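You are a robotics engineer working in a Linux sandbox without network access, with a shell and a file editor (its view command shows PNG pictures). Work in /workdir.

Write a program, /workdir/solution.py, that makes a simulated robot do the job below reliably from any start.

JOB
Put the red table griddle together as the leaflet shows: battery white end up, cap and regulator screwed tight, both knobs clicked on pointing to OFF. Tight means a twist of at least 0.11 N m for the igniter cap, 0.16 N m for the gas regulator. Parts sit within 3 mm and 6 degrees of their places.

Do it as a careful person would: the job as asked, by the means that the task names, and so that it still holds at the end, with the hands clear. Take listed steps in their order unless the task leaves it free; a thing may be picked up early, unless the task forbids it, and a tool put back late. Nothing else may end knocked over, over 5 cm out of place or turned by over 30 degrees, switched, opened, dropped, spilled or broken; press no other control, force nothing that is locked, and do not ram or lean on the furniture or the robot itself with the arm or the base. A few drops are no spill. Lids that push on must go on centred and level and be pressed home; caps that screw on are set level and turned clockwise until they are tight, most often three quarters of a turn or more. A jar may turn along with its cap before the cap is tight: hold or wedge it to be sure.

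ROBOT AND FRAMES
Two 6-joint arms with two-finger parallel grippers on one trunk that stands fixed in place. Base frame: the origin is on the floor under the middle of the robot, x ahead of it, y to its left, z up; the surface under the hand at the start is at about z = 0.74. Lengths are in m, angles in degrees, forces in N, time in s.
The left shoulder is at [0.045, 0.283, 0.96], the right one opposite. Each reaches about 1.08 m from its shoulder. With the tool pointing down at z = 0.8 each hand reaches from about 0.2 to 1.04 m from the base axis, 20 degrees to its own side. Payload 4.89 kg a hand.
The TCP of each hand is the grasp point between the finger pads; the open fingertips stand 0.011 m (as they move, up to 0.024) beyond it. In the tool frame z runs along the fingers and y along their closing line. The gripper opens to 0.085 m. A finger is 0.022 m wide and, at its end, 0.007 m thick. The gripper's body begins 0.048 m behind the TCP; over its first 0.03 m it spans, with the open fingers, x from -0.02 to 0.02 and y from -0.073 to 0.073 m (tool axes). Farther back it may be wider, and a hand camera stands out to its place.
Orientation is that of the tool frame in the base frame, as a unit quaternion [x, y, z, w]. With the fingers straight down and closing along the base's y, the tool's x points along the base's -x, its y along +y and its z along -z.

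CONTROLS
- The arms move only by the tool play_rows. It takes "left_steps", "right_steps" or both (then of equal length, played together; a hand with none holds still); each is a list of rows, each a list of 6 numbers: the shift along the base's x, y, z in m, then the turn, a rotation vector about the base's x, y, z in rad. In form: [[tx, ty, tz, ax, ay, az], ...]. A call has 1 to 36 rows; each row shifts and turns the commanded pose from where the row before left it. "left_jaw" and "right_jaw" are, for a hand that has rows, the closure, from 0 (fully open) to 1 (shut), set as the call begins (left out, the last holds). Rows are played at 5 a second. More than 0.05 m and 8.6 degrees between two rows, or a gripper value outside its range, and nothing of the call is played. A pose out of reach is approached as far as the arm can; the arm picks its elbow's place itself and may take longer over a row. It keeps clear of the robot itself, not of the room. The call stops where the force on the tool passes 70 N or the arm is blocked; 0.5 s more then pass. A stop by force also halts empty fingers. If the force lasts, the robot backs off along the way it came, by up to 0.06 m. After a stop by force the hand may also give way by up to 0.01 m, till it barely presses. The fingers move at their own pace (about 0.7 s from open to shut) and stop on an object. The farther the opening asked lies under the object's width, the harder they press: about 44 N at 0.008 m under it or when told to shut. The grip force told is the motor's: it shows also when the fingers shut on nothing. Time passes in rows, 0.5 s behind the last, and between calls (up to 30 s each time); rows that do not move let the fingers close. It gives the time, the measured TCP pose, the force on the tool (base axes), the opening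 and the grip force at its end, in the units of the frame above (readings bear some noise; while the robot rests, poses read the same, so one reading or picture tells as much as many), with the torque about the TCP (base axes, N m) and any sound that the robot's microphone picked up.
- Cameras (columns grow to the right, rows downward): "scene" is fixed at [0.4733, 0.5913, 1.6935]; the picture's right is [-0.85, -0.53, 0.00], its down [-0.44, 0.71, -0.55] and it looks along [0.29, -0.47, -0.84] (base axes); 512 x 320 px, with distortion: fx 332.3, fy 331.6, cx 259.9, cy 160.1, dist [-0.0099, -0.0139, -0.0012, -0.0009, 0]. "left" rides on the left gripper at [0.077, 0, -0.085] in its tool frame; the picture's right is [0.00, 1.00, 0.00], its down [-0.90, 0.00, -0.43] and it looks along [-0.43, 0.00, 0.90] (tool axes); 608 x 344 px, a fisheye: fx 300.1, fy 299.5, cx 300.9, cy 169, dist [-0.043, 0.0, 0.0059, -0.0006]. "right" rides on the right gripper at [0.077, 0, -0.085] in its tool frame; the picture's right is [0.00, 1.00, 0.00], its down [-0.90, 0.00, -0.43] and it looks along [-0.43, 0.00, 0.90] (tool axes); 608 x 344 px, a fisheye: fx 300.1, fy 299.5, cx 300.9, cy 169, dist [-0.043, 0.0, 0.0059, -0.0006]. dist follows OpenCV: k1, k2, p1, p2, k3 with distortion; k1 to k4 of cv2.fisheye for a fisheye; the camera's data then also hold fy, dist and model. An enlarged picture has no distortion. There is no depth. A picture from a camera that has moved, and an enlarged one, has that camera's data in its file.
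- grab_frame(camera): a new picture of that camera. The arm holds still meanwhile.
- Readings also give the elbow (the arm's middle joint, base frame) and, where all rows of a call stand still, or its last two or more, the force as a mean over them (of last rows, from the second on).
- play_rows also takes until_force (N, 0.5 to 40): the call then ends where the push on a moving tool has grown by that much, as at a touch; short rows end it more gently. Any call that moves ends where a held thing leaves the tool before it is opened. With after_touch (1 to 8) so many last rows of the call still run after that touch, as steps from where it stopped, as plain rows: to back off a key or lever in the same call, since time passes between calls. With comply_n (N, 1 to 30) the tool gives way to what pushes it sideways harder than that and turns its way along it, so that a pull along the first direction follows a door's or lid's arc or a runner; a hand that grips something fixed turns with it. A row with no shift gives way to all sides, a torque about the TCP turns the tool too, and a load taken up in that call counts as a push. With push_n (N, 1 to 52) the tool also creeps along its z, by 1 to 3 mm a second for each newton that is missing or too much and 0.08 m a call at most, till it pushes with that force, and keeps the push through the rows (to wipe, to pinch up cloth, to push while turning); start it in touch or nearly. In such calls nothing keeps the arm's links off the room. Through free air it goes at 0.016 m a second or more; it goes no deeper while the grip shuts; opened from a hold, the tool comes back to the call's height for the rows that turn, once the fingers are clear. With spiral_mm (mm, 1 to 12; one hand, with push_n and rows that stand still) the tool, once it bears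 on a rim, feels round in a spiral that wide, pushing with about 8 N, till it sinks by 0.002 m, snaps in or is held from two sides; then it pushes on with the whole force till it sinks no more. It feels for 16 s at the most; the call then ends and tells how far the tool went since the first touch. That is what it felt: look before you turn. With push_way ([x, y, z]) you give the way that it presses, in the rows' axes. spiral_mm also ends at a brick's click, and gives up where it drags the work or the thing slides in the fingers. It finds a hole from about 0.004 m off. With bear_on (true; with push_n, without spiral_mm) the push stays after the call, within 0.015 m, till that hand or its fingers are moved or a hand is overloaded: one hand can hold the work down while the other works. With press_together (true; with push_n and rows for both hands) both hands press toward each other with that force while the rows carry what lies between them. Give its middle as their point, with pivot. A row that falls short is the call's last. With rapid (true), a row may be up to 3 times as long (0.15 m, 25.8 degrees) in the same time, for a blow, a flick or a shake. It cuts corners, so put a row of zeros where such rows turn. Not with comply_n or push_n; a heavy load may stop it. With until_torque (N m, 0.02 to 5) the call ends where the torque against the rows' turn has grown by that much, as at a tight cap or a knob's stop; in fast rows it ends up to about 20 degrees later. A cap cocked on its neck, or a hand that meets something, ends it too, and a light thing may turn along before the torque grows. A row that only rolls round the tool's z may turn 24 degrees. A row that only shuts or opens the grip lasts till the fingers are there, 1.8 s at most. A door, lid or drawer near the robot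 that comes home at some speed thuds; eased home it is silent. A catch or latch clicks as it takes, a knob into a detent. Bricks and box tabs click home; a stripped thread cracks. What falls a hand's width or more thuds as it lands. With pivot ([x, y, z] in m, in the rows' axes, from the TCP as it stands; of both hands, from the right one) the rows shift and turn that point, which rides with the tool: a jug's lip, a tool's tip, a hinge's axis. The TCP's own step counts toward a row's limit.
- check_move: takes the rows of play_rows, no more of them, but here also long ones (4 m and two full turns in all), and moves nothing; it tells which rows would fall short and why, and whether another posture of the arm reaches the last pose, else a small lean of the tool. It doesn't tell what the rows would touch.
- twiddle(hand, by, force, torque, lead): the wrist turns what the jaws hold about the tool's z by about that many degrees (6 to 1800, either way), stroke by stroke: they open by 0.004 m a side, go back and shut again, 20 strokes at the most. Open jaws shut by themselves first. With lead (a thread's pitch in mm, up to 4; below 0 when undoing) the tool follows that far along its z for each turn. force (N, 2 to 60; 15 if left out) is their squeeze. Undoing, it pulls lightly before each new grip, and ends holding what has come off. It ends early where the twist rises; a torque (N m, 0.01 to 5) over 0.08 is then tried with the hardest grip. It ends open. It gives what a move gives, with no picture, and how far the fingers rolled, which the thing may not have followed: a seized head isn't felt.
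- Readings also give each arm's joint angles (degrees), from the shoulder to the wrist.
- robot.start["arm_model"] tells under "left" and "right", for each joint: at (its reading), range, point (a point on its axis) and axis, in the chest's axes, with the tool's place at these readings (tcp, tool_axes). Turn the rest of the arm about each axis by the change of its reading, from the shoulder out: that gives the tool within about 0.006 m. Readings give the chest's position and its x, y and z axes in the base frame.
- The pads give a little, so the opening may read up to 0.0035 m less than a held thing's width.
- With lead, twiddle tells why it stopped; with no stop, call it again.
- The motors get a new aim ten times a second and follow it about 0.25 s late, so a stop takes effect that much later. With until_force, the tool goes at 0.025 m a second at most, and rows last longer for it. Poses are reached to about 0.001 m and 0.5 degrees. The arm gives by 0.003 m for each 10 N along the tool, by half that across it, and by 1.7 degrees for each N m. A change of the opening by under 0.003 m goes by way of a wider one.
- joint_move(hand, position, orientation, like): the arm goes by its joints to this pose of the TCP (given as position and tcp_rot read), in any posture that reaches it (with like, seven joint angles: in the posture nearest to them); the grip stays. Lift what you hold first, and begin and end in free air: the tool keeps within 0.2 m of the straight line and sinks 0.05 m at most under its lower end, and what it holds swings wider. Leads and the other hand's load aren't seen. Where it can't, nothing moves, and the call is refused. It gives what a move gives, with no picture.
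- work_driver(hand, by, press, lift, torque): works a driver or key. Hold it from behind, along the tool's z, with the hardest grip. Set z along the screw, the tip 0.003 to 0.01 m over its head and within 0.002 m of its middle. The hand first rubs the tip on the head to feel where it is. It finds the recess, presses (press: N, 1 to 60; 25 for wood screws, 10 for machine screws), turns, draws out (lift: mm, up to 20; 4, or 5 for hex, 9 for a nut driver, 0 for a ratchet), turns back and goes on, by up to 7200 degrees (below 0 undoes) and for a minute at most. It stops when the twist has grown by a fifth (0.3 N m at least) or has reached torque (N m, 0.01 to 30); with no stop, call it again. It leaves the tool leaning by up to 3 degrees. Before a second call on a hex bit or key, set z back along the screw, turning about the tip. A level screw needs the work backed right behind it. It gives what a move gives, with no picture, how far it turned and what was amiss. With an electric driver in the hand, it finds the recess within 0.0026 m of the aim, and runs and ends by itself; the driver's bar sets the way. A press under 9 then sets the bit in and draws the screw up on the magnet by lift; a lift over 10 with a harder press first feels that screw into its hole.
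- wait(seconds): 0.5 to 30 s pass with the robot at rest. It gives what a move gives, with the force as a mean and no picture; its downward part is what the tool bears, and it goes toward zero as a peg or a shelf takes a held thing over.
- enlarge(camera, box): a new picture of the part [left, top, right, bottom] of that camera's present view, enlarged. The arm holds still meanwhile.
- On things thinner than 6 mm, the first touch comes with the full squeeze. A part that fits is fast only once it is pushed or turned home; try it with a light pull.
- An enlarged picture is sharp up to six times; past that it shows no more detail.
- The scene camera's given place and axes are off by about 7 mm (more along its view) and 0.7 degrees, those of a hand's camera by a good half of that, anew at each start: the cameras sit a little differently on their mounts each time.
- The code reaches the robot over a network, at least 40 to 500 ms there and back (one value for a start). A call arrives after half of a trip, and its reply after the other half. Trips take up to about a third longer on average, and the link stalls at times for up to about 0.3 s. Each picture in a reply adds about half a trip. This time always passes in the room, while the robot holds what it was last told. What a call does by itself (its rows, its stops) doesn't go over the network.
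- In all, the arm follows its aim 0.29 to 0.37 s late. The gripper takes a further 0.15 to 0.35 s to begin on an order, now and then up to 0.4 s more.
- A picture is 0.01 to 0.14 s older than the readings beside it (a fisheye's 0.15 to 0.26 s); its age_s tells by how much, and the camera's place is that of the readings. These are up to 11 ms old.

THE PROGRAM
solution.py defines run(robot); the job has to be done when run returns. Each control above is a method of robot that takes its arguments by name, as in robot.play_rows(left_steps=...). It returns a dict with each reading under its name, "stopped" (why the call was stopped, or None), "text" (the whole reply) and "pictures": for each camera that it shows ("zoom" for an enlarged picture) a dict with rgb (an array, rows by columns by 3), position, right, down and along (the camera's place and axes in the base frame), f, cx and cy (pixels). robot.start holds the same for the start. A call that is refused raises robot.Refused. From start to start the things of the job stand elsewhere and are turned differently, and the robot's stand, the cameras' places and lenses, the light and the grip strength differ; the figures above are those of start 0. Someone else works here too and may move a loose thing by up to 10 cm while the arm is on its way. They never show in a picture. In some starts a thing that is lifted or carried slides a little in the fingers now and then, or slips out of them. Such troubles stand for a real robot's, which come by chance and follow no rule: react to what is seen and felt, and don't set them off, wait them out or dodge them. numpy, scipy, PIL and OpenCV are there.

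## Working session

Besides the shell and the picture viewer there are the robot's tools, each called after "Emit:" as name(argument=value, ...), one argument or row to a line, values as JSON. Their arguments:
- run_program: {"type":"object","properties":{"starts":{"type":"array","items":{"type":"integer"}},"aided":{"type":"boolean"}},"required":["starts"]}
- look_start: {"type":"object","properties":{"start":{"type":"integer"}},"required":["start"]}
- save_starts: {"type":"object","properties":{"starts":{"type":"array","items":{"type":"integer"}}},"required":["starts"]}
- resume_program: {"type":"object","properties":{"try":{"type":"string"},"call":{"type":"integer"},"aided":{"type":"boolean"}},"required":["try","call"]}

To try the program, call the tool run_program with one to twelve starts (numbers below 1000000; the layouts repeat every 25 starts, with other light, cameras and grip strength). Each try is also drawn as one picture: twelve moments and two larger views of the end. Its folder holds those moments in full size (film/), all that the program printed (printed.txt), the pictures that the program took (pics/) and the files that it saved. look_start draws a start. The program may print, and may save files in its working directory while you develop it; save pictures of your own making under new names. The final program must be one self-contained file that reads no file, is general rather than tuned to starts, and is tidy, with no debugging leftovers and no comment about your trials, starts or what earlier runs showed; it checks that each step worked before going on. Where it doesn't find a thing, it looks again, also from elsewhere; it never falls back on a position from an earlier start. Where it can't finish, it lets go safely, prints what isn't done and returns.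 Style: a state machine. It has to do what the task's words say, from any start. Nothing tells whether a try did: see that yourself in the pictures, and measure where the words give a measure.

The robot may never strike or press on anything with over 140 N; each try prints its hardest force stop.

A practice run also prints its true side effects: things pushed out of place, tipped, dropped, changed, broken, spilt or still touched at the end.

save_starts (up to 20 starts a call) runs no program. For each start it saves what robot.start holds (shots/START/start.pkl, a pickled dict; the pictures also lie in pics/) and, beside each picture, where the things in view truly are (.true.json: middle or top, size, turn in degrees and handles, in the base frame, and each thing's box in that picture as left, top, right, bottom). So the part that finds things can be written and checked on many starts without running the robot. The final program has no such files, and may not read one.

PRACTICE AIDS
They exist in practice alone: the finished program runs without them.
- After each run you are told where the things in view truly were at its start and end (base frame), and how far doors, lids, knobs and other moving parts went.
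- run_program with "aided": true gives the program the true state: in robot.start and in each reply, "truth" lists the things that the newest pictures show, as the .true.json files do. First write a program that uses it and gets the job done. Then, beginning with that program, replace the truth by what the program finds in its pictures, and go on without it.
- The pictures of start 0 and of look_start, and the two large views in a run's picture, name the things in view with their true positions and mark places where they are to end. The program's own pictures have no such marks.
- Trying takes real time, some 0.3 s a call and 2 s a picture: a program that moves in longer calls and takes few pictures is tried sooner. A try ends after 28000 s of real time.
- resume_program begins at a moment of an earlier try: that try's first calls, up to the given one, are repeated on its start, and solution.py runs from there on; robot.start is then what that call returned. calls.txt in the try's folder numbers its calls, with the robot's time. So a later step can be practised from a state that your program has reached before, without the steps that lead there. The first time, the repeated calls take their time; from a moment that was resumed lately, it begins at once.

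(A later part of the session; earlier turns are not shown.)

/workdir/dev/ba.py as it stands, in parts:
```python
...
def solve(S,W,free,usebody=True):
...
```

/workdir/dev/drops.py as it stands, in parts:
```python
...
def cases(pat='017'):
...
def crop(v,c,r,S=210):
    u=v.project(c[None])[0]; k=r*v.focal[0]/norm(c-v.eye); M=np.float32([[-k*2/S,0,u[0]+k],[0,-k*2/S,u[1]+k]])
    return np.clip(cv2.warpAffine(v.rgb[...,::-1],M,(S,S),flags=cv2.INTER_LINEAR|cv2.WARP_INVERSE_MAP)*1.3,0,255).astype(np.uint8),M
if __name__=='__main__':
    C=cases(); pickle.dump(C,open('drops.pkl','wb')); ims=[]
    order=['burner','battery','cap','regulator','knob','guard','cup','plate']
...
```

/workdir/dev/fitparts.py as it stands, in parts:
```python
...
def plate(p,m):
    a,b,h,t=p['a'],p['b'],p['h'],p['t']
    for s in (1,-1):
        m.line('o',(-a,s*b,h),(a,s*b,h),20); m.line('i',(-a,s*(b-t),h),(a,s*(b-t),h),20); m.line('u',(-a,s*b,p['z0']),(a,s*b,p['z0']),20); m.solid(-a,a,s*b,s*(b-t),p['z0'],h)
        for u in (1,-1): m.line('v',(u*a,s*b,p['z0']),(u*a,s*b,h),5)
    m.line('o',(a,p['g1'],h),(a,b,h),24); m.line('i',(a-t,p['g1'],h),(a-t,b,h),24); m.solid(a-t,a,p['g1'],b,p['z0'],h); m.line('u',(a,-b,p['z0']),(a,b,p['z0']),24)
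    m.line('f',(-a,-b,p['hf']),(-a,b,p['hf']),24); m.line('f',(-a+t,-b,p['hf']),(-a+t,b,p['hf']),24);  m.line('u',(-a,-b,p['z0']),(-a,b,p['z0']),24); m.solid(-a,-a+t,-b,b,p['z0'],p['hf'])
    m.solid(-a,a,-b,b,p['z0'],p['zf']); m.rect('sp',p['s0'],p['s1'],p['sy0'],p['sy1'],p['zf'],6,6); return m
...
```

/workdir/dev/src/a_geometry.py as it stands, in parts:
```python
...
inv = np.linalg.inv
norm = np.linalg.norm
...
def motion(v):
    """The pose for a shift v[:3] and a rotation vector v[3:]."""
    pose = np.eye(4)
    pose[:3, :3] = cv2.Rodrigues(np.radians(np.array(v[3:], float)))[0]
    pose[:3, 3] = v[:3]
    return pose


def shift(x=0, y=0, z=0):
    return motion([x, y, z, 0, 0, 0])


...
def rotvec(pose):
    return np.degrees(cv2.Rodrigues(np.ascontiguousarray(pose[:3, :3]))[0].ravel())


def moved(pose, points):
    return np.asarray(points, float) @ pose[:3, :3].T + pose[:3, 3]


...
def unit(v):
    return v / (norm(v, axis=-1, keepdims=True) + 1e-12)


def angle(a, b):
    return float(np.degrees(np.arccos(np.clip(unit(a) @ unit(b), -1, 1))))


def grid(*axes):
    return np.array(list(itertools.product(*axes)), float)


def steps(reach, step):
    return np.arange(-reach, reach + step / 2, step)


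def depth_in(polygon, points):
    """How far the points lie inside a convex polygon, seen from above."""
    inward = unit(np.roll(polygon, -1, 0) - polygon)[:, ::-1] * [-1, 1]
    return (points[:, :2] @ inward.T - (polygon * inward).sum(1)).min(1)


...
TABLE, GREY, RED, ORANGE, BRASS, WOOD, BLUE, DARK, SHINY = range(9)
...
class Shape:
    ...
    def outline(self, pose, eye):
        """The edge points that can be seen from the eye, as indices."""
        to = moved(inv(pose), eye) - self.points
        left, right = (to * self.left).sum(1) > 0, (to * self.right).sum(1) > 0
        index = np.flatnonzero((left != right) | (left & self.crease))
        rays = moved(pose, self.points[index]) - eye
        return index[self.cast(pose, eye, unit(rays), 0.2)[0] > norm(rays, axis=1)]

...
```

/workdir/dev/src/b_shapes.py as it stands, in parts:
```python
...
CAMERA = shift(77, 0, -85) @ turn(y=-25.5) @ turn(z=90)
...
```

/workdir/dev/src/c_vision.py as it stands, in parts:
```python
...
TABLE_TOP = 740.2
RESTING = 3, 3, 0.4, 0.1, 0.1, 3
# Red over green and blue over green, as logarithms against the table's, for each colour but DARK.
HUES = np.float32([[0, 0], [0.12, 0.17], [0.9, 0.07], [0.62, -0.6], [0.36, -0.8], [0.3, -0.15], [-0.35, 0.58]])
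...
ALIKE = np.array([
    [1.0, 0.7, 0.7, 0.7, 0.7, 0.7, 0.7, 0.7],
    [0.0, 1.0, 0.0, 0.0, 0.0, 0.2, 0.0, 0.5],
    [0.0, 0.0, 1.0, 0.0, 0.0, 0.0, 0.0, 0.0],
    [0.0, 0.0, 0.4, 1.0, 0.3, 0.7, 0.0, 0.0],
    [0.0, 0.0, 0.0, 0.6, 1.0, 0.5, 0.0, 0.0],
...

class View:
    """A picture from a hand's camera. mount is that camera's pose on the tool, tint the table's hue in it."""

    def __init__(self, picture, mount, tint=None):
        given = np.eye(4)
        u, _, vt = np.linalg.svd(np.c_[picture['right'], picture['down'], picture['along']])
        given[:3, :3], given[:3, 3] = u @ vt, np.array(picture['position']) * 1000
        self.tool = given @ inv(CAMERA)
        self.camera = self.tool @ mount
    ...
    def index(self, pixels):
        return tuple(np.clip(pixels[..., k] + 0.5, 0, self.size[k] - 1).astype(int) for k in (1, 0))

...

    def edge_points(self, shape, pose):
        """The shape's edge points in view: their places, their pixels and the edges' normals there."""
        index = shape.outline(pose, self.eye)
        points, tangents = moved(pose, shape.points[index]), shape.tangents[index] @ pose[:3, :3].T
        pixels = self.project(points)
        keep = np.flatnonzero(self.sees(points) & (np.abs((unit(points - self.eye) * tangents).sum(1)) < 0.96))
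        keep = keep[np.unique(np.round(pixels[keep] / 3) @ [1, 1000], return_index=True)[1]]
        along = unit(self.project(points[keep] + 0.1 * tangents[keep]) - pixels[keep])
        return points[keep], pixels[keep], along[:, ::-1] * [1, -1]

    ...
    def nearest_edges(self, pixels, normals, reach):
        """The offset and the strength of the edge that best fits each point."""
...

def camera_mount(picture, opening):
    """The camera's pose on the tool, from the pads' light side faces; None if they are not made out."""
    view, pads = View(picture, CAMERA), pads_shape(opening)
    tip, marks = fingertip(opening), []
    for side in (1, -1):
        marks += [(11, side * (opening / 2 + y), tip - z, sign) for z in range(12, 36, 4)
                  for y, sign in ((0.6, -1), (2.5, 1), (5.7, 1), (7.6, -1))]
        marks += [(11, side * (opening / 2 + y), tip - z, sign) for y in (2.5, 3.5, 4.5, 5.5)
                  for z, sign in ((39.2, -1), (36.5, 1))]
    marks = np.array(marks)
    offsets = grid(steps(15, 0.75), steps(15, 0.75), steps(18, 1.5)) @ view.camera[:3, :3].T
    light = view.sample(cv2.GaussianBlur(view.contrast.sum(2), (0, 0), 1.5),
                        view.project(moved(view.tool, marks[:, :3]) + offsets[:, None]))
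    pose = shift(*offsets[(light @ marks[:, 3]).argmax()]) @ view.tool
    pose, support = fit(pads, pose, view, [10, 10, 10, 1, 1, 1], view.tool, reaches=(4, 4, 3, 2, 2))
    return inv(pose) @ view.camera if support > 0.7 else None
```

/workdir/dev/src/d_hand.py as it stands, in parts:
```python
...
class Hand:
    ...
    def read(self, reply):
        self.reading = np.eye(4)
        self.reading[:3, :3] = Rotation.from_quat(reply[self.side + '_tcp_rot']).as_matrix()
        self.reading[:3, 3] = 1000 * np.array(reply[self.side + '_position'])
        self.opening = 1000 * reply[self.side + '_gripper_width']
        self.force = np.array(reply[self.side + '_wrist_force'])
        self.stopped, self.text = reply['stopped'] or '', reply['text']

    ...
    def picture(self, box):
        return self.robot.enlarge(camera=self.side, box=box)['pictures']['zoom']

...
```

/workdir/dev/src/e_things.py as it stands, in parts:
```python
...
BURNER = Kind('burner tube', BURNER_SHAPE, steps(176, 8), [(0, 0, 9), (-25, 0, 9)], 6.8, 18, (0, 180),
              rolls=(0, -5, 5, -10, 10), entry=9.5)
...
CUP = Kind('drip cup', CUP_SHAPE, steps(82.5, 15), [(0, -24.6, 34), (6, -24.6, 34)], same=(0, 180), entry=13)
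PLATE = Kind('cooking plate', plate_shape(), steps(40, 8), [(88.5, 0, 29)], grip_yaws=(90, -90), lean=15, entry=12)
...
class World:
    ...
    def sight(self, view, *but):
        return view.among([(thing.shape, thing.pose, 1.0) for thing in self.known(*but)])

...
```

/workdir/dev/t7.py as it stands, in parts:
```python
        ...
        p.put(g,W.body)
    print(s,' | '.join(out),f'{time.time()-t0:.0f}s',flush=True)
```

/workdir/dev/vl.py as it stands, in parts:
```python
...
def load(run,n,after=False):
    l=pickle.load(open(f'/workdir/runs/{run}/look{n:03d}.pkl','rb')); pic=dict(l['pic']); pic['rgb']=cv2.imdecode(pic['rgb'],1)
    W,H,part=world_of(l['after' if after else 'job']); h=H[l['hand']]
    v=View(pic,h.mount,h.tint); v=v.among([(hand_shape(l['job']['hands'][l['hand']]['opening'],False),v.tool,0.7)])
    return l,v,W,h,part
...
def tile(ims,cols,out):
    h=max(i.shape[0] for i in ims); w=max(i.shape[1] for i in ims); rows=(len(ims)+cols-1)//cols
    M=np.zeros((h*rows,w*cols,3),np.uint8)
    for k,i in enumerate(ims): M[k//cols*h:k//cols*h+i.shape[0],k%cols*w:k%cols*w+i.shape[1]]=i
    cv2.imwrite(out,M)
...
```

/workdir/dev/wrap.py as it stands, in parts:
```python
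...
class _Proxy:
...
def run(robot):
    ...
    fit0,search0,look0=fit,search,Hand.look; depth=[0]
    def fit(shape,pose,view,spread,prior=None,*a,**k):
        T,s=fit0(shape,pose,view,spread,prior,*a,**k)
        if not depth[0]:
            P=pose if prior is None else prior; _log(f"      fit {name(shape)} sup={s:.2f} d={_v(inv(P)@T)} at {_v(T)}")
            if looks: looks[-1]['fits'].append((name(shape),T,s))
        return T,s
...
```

View /workdir/pics/v.png

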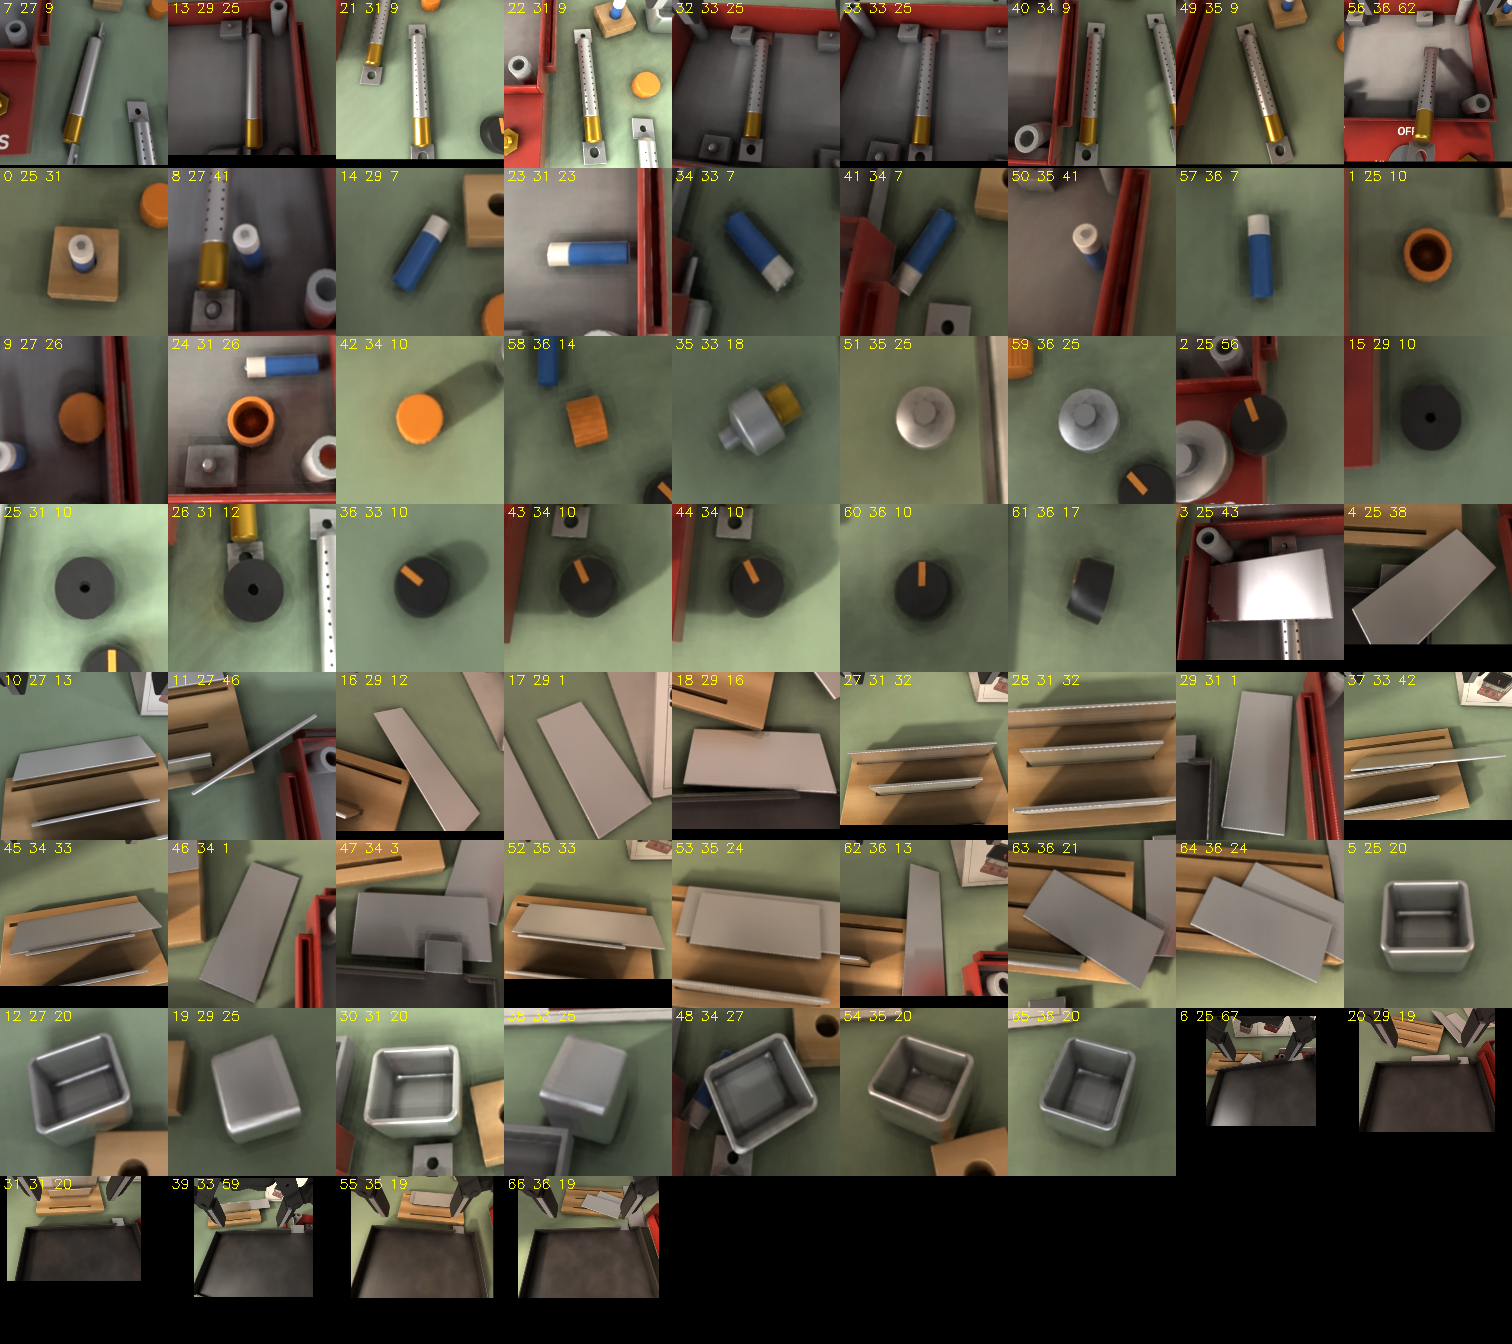

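```bash
cd /workdir/dev
cp -r src src_v1; python - <<'E'
from vl import *
l,v,W,h,p=load('016_start0',34); print(v.size,v.focal,v.middle,l['pic'].keys())
E
python - <<'E'
p='/workdir/dev/src/c_vision.py'; s=open(p).read()
head=s[:s.index('class View:')]
head=head.replace("RESTING = 3, 3, 0.4, 0.1, 0.1, 3\n","# How far a pose may be off in each direction, for a thing that slides on the table and for one that has fallen.\nRESTING, TUMBLED = np.array([3, 3, 0.4, 0.1, 0.1, 6]), np.array([3, 3, 3, 6, 6, 6])\n").replace("[1.0, 0.7, 0.7, 0.7, 0.7, 0.7, 0.7, 0.7]","[1.0, 0.0, 0.0, 0.0, 0.0, 0.0, 0.0, 0.0]")
new='''SCATTER = np.arange(1, 5001)[:, None] * 1.2207440846 ** -np.arange(1, 4) % 1


@lru_cache(maxsize=8192)
def sketch(shape, x, y, z, scale):
    """Points on a shape, round it, on its edges and a little along these, as seen from one side; with their colours."""
    eye, band = shape.centre + unit(np.array([x, y, z])) * np.exp(scale / 2.5), 4 + shape.radius / 12
    count, home = 240 if shape.radius > 100 else 80, np.eye(4)
    low, high = shape.points.min(0) - band, shape.points.max(0) + band
    rays = unit(low + (high - low) * SCATTER[:14 * count] - eye)
    depth, colour = shape.cast(home, eye, rays)
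    depth = np.where(np.isfinite(depth), depth, shape.cast(home, eye, rays, -band)[0] + band)
    weight, edges = np.bincount(colour)[colour] ** -0.6 * np.isfinite(depth), shape.outline(home, eye)
    shares = (np.arange(count) + 0.5) / count
    picks = np.concatenate([np.searchsorted(total, shares * total[-1]) for total in
                            (np.cumsum(weight * (colour != TABLE)), np.cumsum(weight * (colour == TABLE)))])
    edges = edges[(shares * len(edges)).astype(int)] if len(edges) else np.zeros(count, int)
    points = np.vstack([eye + rays[picks] * np.minimum(depth[picks, None], 999),
                        shape.points[edges], shape.points[edges] + shape.tangents[edges]])
    return np.float32(points).reshape(4, count, 3), colour[picks[:count]]


class View:
    """A picture from a hand's camera. mount is that camera's pose on the tool, tint the table's hue in it."""

    def __init__(self, picture, mount, tint=None):
        given = np.eye(4)
        u, _, vt = np.linalg.svd(np.c_[picture['right'], picture['down'], picture['along']])
        given[:3, :3], given[:3, 3] = u @ vt, np.array(picture['position']) * 1000
        self.tool = given @ inv(CAMERA)
        self.camera = self.tool @ mount
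        self.eye = self.camera[:3, 3]
        self.focal, self.middle = float(picture['f']), np.float32([picture['cx'], picture['cy']])
        self.hiders = []
        self.rgb = cv2.GaussianBlur(picture['rgb'].astype(np.float32), (0, 0), 0.6)
        self.size = np.array(self.rgb.shape[1::-1])
        self.contrast = np.sqrt(self.rgb + 4) @ np.float32([[6, 22, 11], [6, -22, 11], [6, 0, -22]])
        self.tint, self.labels = self.colours(tint)
        self.to_edge = self.edge_distances()

    def colours(self, tint):
        """The table's hue, found here if not given, and each pixel's colour."""
        logs = np.log(self.rgb + 8)
        hue, light = logs[..., ::2] - logs[..., 1:2], logs.mean(2)
        if tint is None:
            green = -hue.sum(2)
            low, high = np.percentile(green, [86, 94])
            tint = np.median(hue[(green >= low) & (green <= high)], 0)
        labels = (((hue - tint)[..., None, :] - HUES) ** 2).sum(3).argmin(2)
        table = np.r_[light[labels == TABLE], light[labels == RED] + 0.5, light.mean()]
        labels[(labels == GREY) & (light < np.median(table) - 0.55)] = DARK
        return tint, np.uint8(labels)

    def edge_distances(self):
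        """For each of eight directions, how far each pixel is from an edge that runs that way."""
        smooth = cv2.GaussianBlur(self.contrast, (0, 0), 1.3)
        slope = cv2.Sobel(smooth, -1, 1, 0) + 1j * cv2.Sobel(smooth, -1, 0, 1)
        slope = np.sqrt((slope ** 2).sum(2)) * 10
        edges = cv2.Canny(np.int16(slope.real), np.int16(slope.imag), 90, 150, L2gradient=True) > 0
        return np.dstack([cv2.distanceTransform(np.uint8(~edges | (np.abs(np.cos(np.angle(slope) - way)) > 0.36)),
                                                cv2.DIST_L2, 3) for way in np.arange(8) * np.pi / 8])

    def among(self, hiders):
        """The same view with more known shapes in it, each as (shape, pose, margin)."""
        view = copy.copy(self)
        view.hiders = self.hiders + hiders
        vars(view).pop('backdrop', None)
        return view

    def project(self, points):
        return self.pixels(moved(inv(self.camera), points))

    def pixels(self, local):
        return self.middle + self.focal * local[..., :2] / np.maximum(local[..., 2:], 1)

    def rays(self, pixels):
        return unit(np.c_[(pixels - self.middle) / self.focal, np.ones(len(pixels))]) @ self.camera[:3, :3].T

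    def cast(self, rays):
        """How far the sight is free of known shapes along each ray, and the colour that is due there."""
        free, due = np.full(len(rays), np.inf), np.full(len(rays), TABLE)
        for shape, pose, margin in self.hiders:
            depth, colour = shape.cast(pose, self.eye, rays, -margin)
            due = np.where(depth + 2 * margin < free, colour, due)
            free = np.minimum(free, depth + 2 * margin)
        return free, due

    @cached_property
    def backdrop(self):
        """Two pictures: how far the sight is free, and how little the known shapes explain the colour seen."""
        columns, rows = (np.arange(2, size, 4) for size in self.size)
        free, due = (cv2.resize(np.float32(cast).reshape(len(columns), len(rows)).T, tuple(self.size),
                                interpolation=cv2.INTER_NEAREST) for cast in self.cast(self.rays(grid(columns, rows))))
        return np.pad(free[1:-1, 1:-1], 1), np.float32(1 - ALIKE[due.astype(int), self.labels])

    def sees(self, points):
        pixels, rays = self.project(points), points - self.eye
        return ((pixels > 4) & (pixels < self.size - 5)).all(1) & (self.cast(unit(rays))[0] > norm(rays, axis=1))

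    @staticmethod
    def sample(image, pixels):
        lots = np.array_split(np.clip(pixels, -10, 2000).astype(np.float32), len(pixels) // 30000 + 1)
        return np.concatenate([cv2.remap(image, lot, None, cv2.INTER_LINEAR, borderMode=cv2.BORDER_REPLICATE)
                               for lot in lots])

    def ground(self, wanted):
        """Where the rays of some of the wanted pixels meet a known shape or the table's plane."""
        rows, columns = np.nonzero(wanted[::4, ::4])
        rays = self.rays(4.0 * np.c_[columns, rows])
        depth = np.minimum(self.backdrop[0][4 * rows, 4 * columns], (TABLE_TOP - self.eye[2]) / rays[:, 2])
        points = self.eye + rays * depth[:, None]
        return points[(rays[:, 2] < -0.45) & (points[:, 2] < TABLE_TOP + 100)]

    def table_points(self):
        return self.ground(cv2.erode(np.uint8((self.labels == TABLE) & (self.backdrop[0] == np.inf)), np.ones((9, 9))))

    def odd_points(self, shape):
        """Places that show a colour of the shape where no known shape explains it."""
        odd = (ALIKE[shape.colours].max(0) > 0.8)[self.labels] & (self.backdrop[1] > 0.45)
        return self.ground(cv2.erode(np.uint8(odd), np.ones((5, 5))))

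    def tally(self, shape, poses, slack):
        """For each pose, the shares that agree and that are seen: of the shape's colours, its ground and its edges."""
        poses = np.float32(inv(self.camera) @ poses)
        eyes = -(poses[:, None, :3, 3] @ poses[:, :3, :3])[:, 0] - shape.centre
        sides = np.round(np.c_[5 * unit(eyes), 2.5 * np.log(np.maximum(norm(eyes, axis=1), shape.radius + 50))])
        _, first, side = np.unique(sides @ [1, 16, 256, 4096], return_index=True, return_inverse=True)
        points, colours = (np.array(lot)[side] for lot in zip(*(sketch(shape, *key) for key in sides[first])))
        points = points @ poses[:, None, :3, :3].swapaxes(2, 3) + poses[:, None, None, :3, 3]
        pixels, depth = self.pixels(points), np.sqrt(np.einsum('...i,...i', points[:, :3], points[:, :3]))
        at = np.clip(pixels[:, :3] + 0.5, 0, self.size - 1).astype(np.int32) @ np.int32([1, self.size[0]])
        (free, odd), labels = self.backdrop, self.labels.take(at[:, :2])
        along = pixels[:, 3] - pixels[:, 2]
        way = np.round(np.arctan2(along[..., 1], along[..., 0]) * 8 / np.pi).astype(np.int32) % 8
        miss = self.to_edge.take(8 * at[:, 2] + way) / (1.5 + slack * self.focal / depth[:, 2])
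        blame = 0.5 + 0.4 * (ALIKE[shape.colours].max(0) == 1)
        agreed = np.stack([ALIKE[colours, labels[:, 0]] * (0.8 + 0.2 * odd.take(at[:, 0])),
                           1 - blame[labels[:, 1]] * odd.take(at[:, 1]), 1 / (1 + miss ** 2)], 1)
        seen = free.take(at) > depth - 3 - slack
        return np.array([(agreed * seen).mean(2), seen.mean(2)])

'''
rest=s[s.index("    def edge_points(self"):s.index("def fit(")]
tail='''def fit(shape, pose, views, spread, frame=None, reaches=(8, 5, 3, 2, 2)):
    """Draws a pose onto the edges in the views; gives it with the share of edge points that then lie on an edge.

    spread tells how far the pose may be off, as a motion in frame (by default at the shape's middle).
    """
    frame = shift(*moved(pose, shape.centre)) if frame is None else frame
    prior, spread, support = pose, np.array(spread, float), 0.0
    nudges = [frame @ motion(0.01 * axis) @ inv(frame) for axis in np.eye(6)]
    for reach in reaches:
        rows = [np.zeros((0, 8))]
        for view in views:
            points, pixels, normals = view.edge_points(shape, pose)
            if len(points):
                nudged = view.project(np.array([moved(nudge, points) for nudge in nudges]))
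                rows.append(np.c_[((nudged - pixels) * normals).sum(2).T / 0.01,
                                  np.transpose(view.nearest_edges(pixels, normals, reach))])
        rows = np.vstack(rows)
        if len(rows) < 8:
            return pose, 0.0
        rates, misses, weights = rows[:, :6], rows[:, 6], np.clip(rows[:, 7] / 8 - 0.2, 0, 1)
        off = inv(frame) @ pose @ inv(prior) @ frame
        step = np.zeros(6)
        for scale in reach * np.array([1, 0.6, 0.4, 0.3, 0.3]):
            trust = weights / (1 + ((misses - rates @ step) / scale) ** 2) ** 2 / (4 * reach)
            step = np.linalg.solve(rates.T @ (rates * trust[:, None]) + np.diag(spread ** -2),
                                   rates.T @ (trust * misses) - np.r_[off[:3, 3], rotvec(off)] / spread ** 2)
        pose = frame @ motion(step) @ inv(frame) @ pose
        support = float(np.mean((np.abs(misses - rates @ step) < 1.5) & (weights > 0.1)))
    return pose, support


def shares(shape, poses, views, slack):
    """The tallies of all views together: what agrees, of what is seen. Too little seen counts against a pose."""
    agreed, seen = np.concatenate([sum(view.tally(shape, lot, slack) for view in views)
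                                   for lot in np.array_split(poses, len(poses) // 1000 + 1)], 1)
    return agreed / np.maximum(seen, (0.5 if shape.radius < 60 else 0.25) * (1 + 0.4 * len(views)))


def merits(shape, poses, views, slack):
    return (shares(shape, poses, views, slack) ** [0.5, 0.25, 0.5]).prod(1)


def jiggled(shape, poses, size, free, axes, random):
    """The poses, each moved at random by about size, in the directions that are free about the axes."""
    arms = np.sqrt(((shape.hull - shape.centre) ** 2 @ (1 - np.eye(3))).max(0))
    moves = random.normal(0, size, (len(poses), 2, 3)) * (random.random((len(poses), 2, 3)) < 0.6)
    moves[:, 1] = (poses[:, :3, :3] @ (1.3 * moves[:, 1] / arms)[..., None])[..., 0]
    moves = (moves @ axes * free.reshape(2, 3)) @ axes.T
    middles = poses[:, :3, :3] @ shape.centre + poses[:, :3, 3] + moves[:, 0]
    return centred(shape, Rotation.from_rotvec(moves[:, 1]).as_matrix() @ poses[:, :3, :3], middles)


def centred(shape, turns, middles):
    poses = np.tile(np.eye(4), (len(turns), 1, 1))
    poses[:, :3, :3], poses[:, :3, 3] = turns, middles - turns @ shape.centre
    return poses


def distinct(shape, poses, worth, count, apart):
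    """The best poses that differ from each other."""
    marks = (poses[:, :3, :3] @ np.c_[shape.centre, shape.centre[:, None] + np.diag(np.ptp(shape.hull, axis=0)) / 2]
             + poses[:, :3, 3:]).reshape(len(poses), -1)
    order, kept = np.argsort(-worth)[:3000], []
    while len(order) and len(kept) < count:
        kept.append(order[0])
        order = order[norm(marks[order] - marks[order[0]], axis=1) > 2 * apart]
    return poses[kept]


def search(shape, seeds, views, spread, size, count, axes=np.eye(3), allowed=lambda pose: True):
    """Lets the best count of the seed poses climb to what the views show; gives the best one's merit and pose.

    The poses move in steps of about size at first, in those directions about the axes in which spread is wide.
    """
    random, poses, finds = np.random.default_rng(len(seeds)), np.array(seeds), [(0.0, seeds[0])]
    worth = merits(shape, poses, views, size / 2)
    for step, count in zip(np.geomspace(size, 0.7, 9), np.geomspace(count, 3, 9).round()):
        poses = distinct(shape, poses, worth, count, step)
        for _ in range(3 if spread.min() >= 1 else 1):
            tried = jiggled(shape, np.repeat(poses, 40, 0), step, spread >= 1, axes, random)
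            tried[::40] = poses
            worth = merits(shape, tried, views, step / 2).reshape(-1, 40)
            poses, worth = tried[worth.argmax(1) + 40 * np.arange(len(poses))], worth.max(1)
    for pose in poses:
        frame = shift(*moved(pose, shape.centre))
        frame[:3, :3] = axes
        pose, support = fit(shape, pose, views, spread, frame, (5, 3, 2, 2))
        colours, ground, _ = shares(shape, pose[None], views, 0)[0]
        finds.append((np.sqrt(colours * np.sqrt(ground) * support) * allowed(pose), pose))
    return max(finds, key=lambda find: find[0])


def pointer_turn(view, pose):
    """How far a knob's pointer is turned from where the knob's pose has it; None if it is not seen."""
    points = grid(steps(14, 0.25), steps(14, 0.25), [20.5])
    points = points[(norm(points[:, :2], axis=1) < 13.5) & view.sees(moved(pose, points))]
    if len(points) < 4000:
        return None
    warmth = view.sample(view.contrast, view.project(moved(pose, points))[:, None])[:, 0, 2]
    low, high = np.percentile(warmth, [50, 97])
    mark = points[warmth > (low + high) / 2, :2]
    sizes, axes = np.linalg.eigh(np.cov(mark.T))
    way = axes[:, 1] * np.sign(axes[:, 1] @ mark.mean(0))
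    return float(np.degrees(np.arctan2(way[1], way[0]))) if 5 * sizes[0] < sizes[1] < 25 else None


'''
cam=s[s.index("def camera_mount("):].replace("fit(pads, pose, view, [10, 10, 10, 1, 1, 1], view.tool, reaches=(4, 4, 3, 2, 2))","fit(pads, pose, [view], [10, 10, 10, 1, 1, 1], reaches=(4, 4, 3, 2, 2))")
open(p,'w').write(head+new+rest+tail+cam)
E
cat > t8.py <<'E'
from drops import *
C=pickle.load(open('drops.pkl','rb'))
def seeds(kind,views,table,n=12000,fallen=True):
    rng=np.random.default_rng(0); sh=kind.shape
    pts=np.vstack([v.odd_points(sh) for v in views]); pts=pts[depth_in(table,pts)>0]
    if not len(pts): return None
    _,inv_,cnt=np.unique(np.round(pts[:,:2]/(sh.radius+10)),axis=0,return_inverse=True,return_counts=True)
    w=np.minimum(1,30/cnt[inv_.ravel()]); pts=pts[rng.choice(len(pts),n,p=w/w.sum())]
    R=Rotation.from_rotvec(np.c_[np.zeros((n,2)),rng.uniform(-np.pi,np.pi,n)])
    if kind is PLATE: R=R*Rotation.from_rotvec(rng.normal(0,.15,(n,3)))
    else:
        k=rng.integers(0,4,n)*np.pi/2; R=R*Rotation.from_rotvec(rng.normal(0,.25,(n,3))*(rng.random((n,1))<.5))*Rotation.from_rotvec(k[:,None]*np.where(rng.random((n,1))<(.5 if kind is CUP else 1 if kind is BURNER else 0),[1,0,0],[0,1,0]))
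    R=R.as_matrix(); hull=sh.hull[::len(sh.hull)//100+1]-sh.centre
    off=R@hull.T; low=off[:,2].min(1)
    mid=pts+np.c_[-off[np.arange(n),:2,rng.integers(0,len(hull),n)]*rng.random((n,1))**.5,-low]
    return centred(sh,R,mid)
if __name__=='__main__':
  ims=[]; ids=list(map(int,sys.argv[2:]))
  for i in ids:
    c=C[i]; L=[load(c['run'],n) for n in c['looks'][-3:]]; l,_,W,h,p=load(c['run'],c['looks'][-1],True)
    views=[W.sight(x[1],p) for x in L]; t0=time.time()
    S=seeds(p.kind,views,W.table)
    m,T=search(p.shape,S,views,TUMBLED,max(5,p.shape.radius/6),40)
    ctr=moved(T,p.shape.centre); e=None if c['truth'] is None else (ctr-c['truth'][:3]).round()
    print(i,c['name'],f'{m:.2f}',e,shares(p.shape,T[None],views,0)[0].round(2),f'{time.time()-t0:.0f}s',flush=True)
    v=views[1]; im,M=crop(v,ctr if c['truth'] is None else c['truth'][:3],max(55,p.shape.radius*1.25),168)
    for u in v.edge_points(p.shape,T)[1][::3]: cv2.circle(im,tuple(((u-M[:,2])/M[0,0]*16).astype(int)),8,(255,0,255),-1,cv2.LINE_AA,4)
    cv2.putText(im,f"{i} {m:.2f}",(3,12),0,.45,(0,255,255)); ims.append(im)
  tile(ims,9,f'/workdir/pics/{sys.argv[1]}.png')
E
export OMP_NUM_THREADS=1 OPENBLAS_NUM_THREADS=1; time python t8.py v 7 14 1 3 16 19 15 35 39
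```

```text
7 burner tube 0.82 [-0. -1. -4.] [0.88 0.99 0.52] 15sTraceback (most recent call last):
  File "<stdin>", line 2, in <module>
  File "/workdir/dev/vl.py", line 12, in load
    l=pickle.load(open(f'/workdir/runs/{run}/look{n:03d}.pkl','rb')); pic=dict(l['pic']); pic['rgb']=cv2.imdecode(pic['rgb'],1)
                  ~~~~^^^^^^^^^^^^^^^^^^^^^^^^^^^^^^^^^^^^^^^^^^^^^
FileNotFoundError: [Errno 2] No such file or directory: '/workdir/runs/016_start0/look034.pkl'
Traceback (most recent call last):
  File "/workdir/dev/t8.py", line 26, in <module>
    v=views[1]; im,M=crop(v,ctr if c['truth'] is None else c['truth'][:3],max(55,p.shape.radius*1.25),168)
                     ~~~~^^^^^^^^^^^^^^^^^^^^^^^^^^^^^^^^^^^^^^^^^^^^^^^^^^^^^^^^^^^^^^^^^^^^^^^^^^^^^^^^^
  File "/workdir/dev/drops.py", line 16, in crop
    u=v.project(c[None])[0]; k=r*v.focal[0]/norm(c-v.eye); M=np.float32([[-k*2/S,0,u[0]+k],[0,-k*2/S,u[1]+k]])
                                 ~~~~~~~^^^
TypeError: 'float' object is not subscriptable

real	0m18.300s
user	0m17.973s
sys	0m0.304s
```

```bash
cd /workdir; ls; ls dev dev/src dev/src_v1; wc -l dev/src/* dev/src_v1/*
```

```text
dev
pics
runs
shots
solution.py
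start0
dev:
ba.pkl
ba.py
ba2.pkl
ba2.py
ba3.pkl
ba3.py
base.py
body.json
body.png
build.py
chk.py
col.pkl
col.py
d12.py
drops.pkl
drops.py
exp.py
fit2.py
fitbody.py
fitparts.py
geo.py
leaf.png
lg.py
lib.py
m.png
m2.png
mont.py
mr.py
mv.py
mv_0.json
mv_1.json
mv_10.json
mv_11.json
mv_2.json
mv_3.json
mv_4.json
mv_5.json
mv_6.json
mv_7.json
mv_8.json
mv_9.json
mv_a.txt
mv_b.txt
o_bodyL_0.png
o_bodyL_1.png
o_bodyL_2.png
o_bodyL_3.png
o_bodyL_5.png
o_bodyL_6.png
o_bodyL_7.png
o_bodyL_8.png
o_bodyL_9.png
o_bodyR_0.png
o_bodyR_1.png
o_bodyR_2.png
o_bodyR_3.png
o_bodyR_5.png
o_bodyR_6.png
o_bodyR_8.png
ortho.py
seats.py
src
src_v1
t1.py
t1.txt
t2.py
t3.py
t4.py
t4b.txt
t5.py
t6.py
t7.py
t7a.txt
t7b.txt
t8.py
tri.py
vl.py
wrap.py

dev/src:
a_geometry.py
b_shapes.py
c_vision.py
d_hand.py
e_things.py
f_job.py

dev/src_v1:
a_geometry.py
b_shapes.py
c_vision.py
d_hand.py
e_things.py
f_job.py
   195 dev/src/a_geometry.py
   110 dev/src/b_shapes.py
   314 dev/src/c_vision.py
   118 dev/src/d_hand.py
   216 dev/src/e_things.py
   388 dev/src/f_job.py
   195 dev/src_v1/a_geometry.py
   110 dev/src_v1/b_shapes.py
   280 dev/src_v1/c_vision.py
   118 dev/src_v1/d_hand.py
   216 dev/src_v1/e_things.py
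   388 dev/src_v1/f_job.py
  2648 total
```

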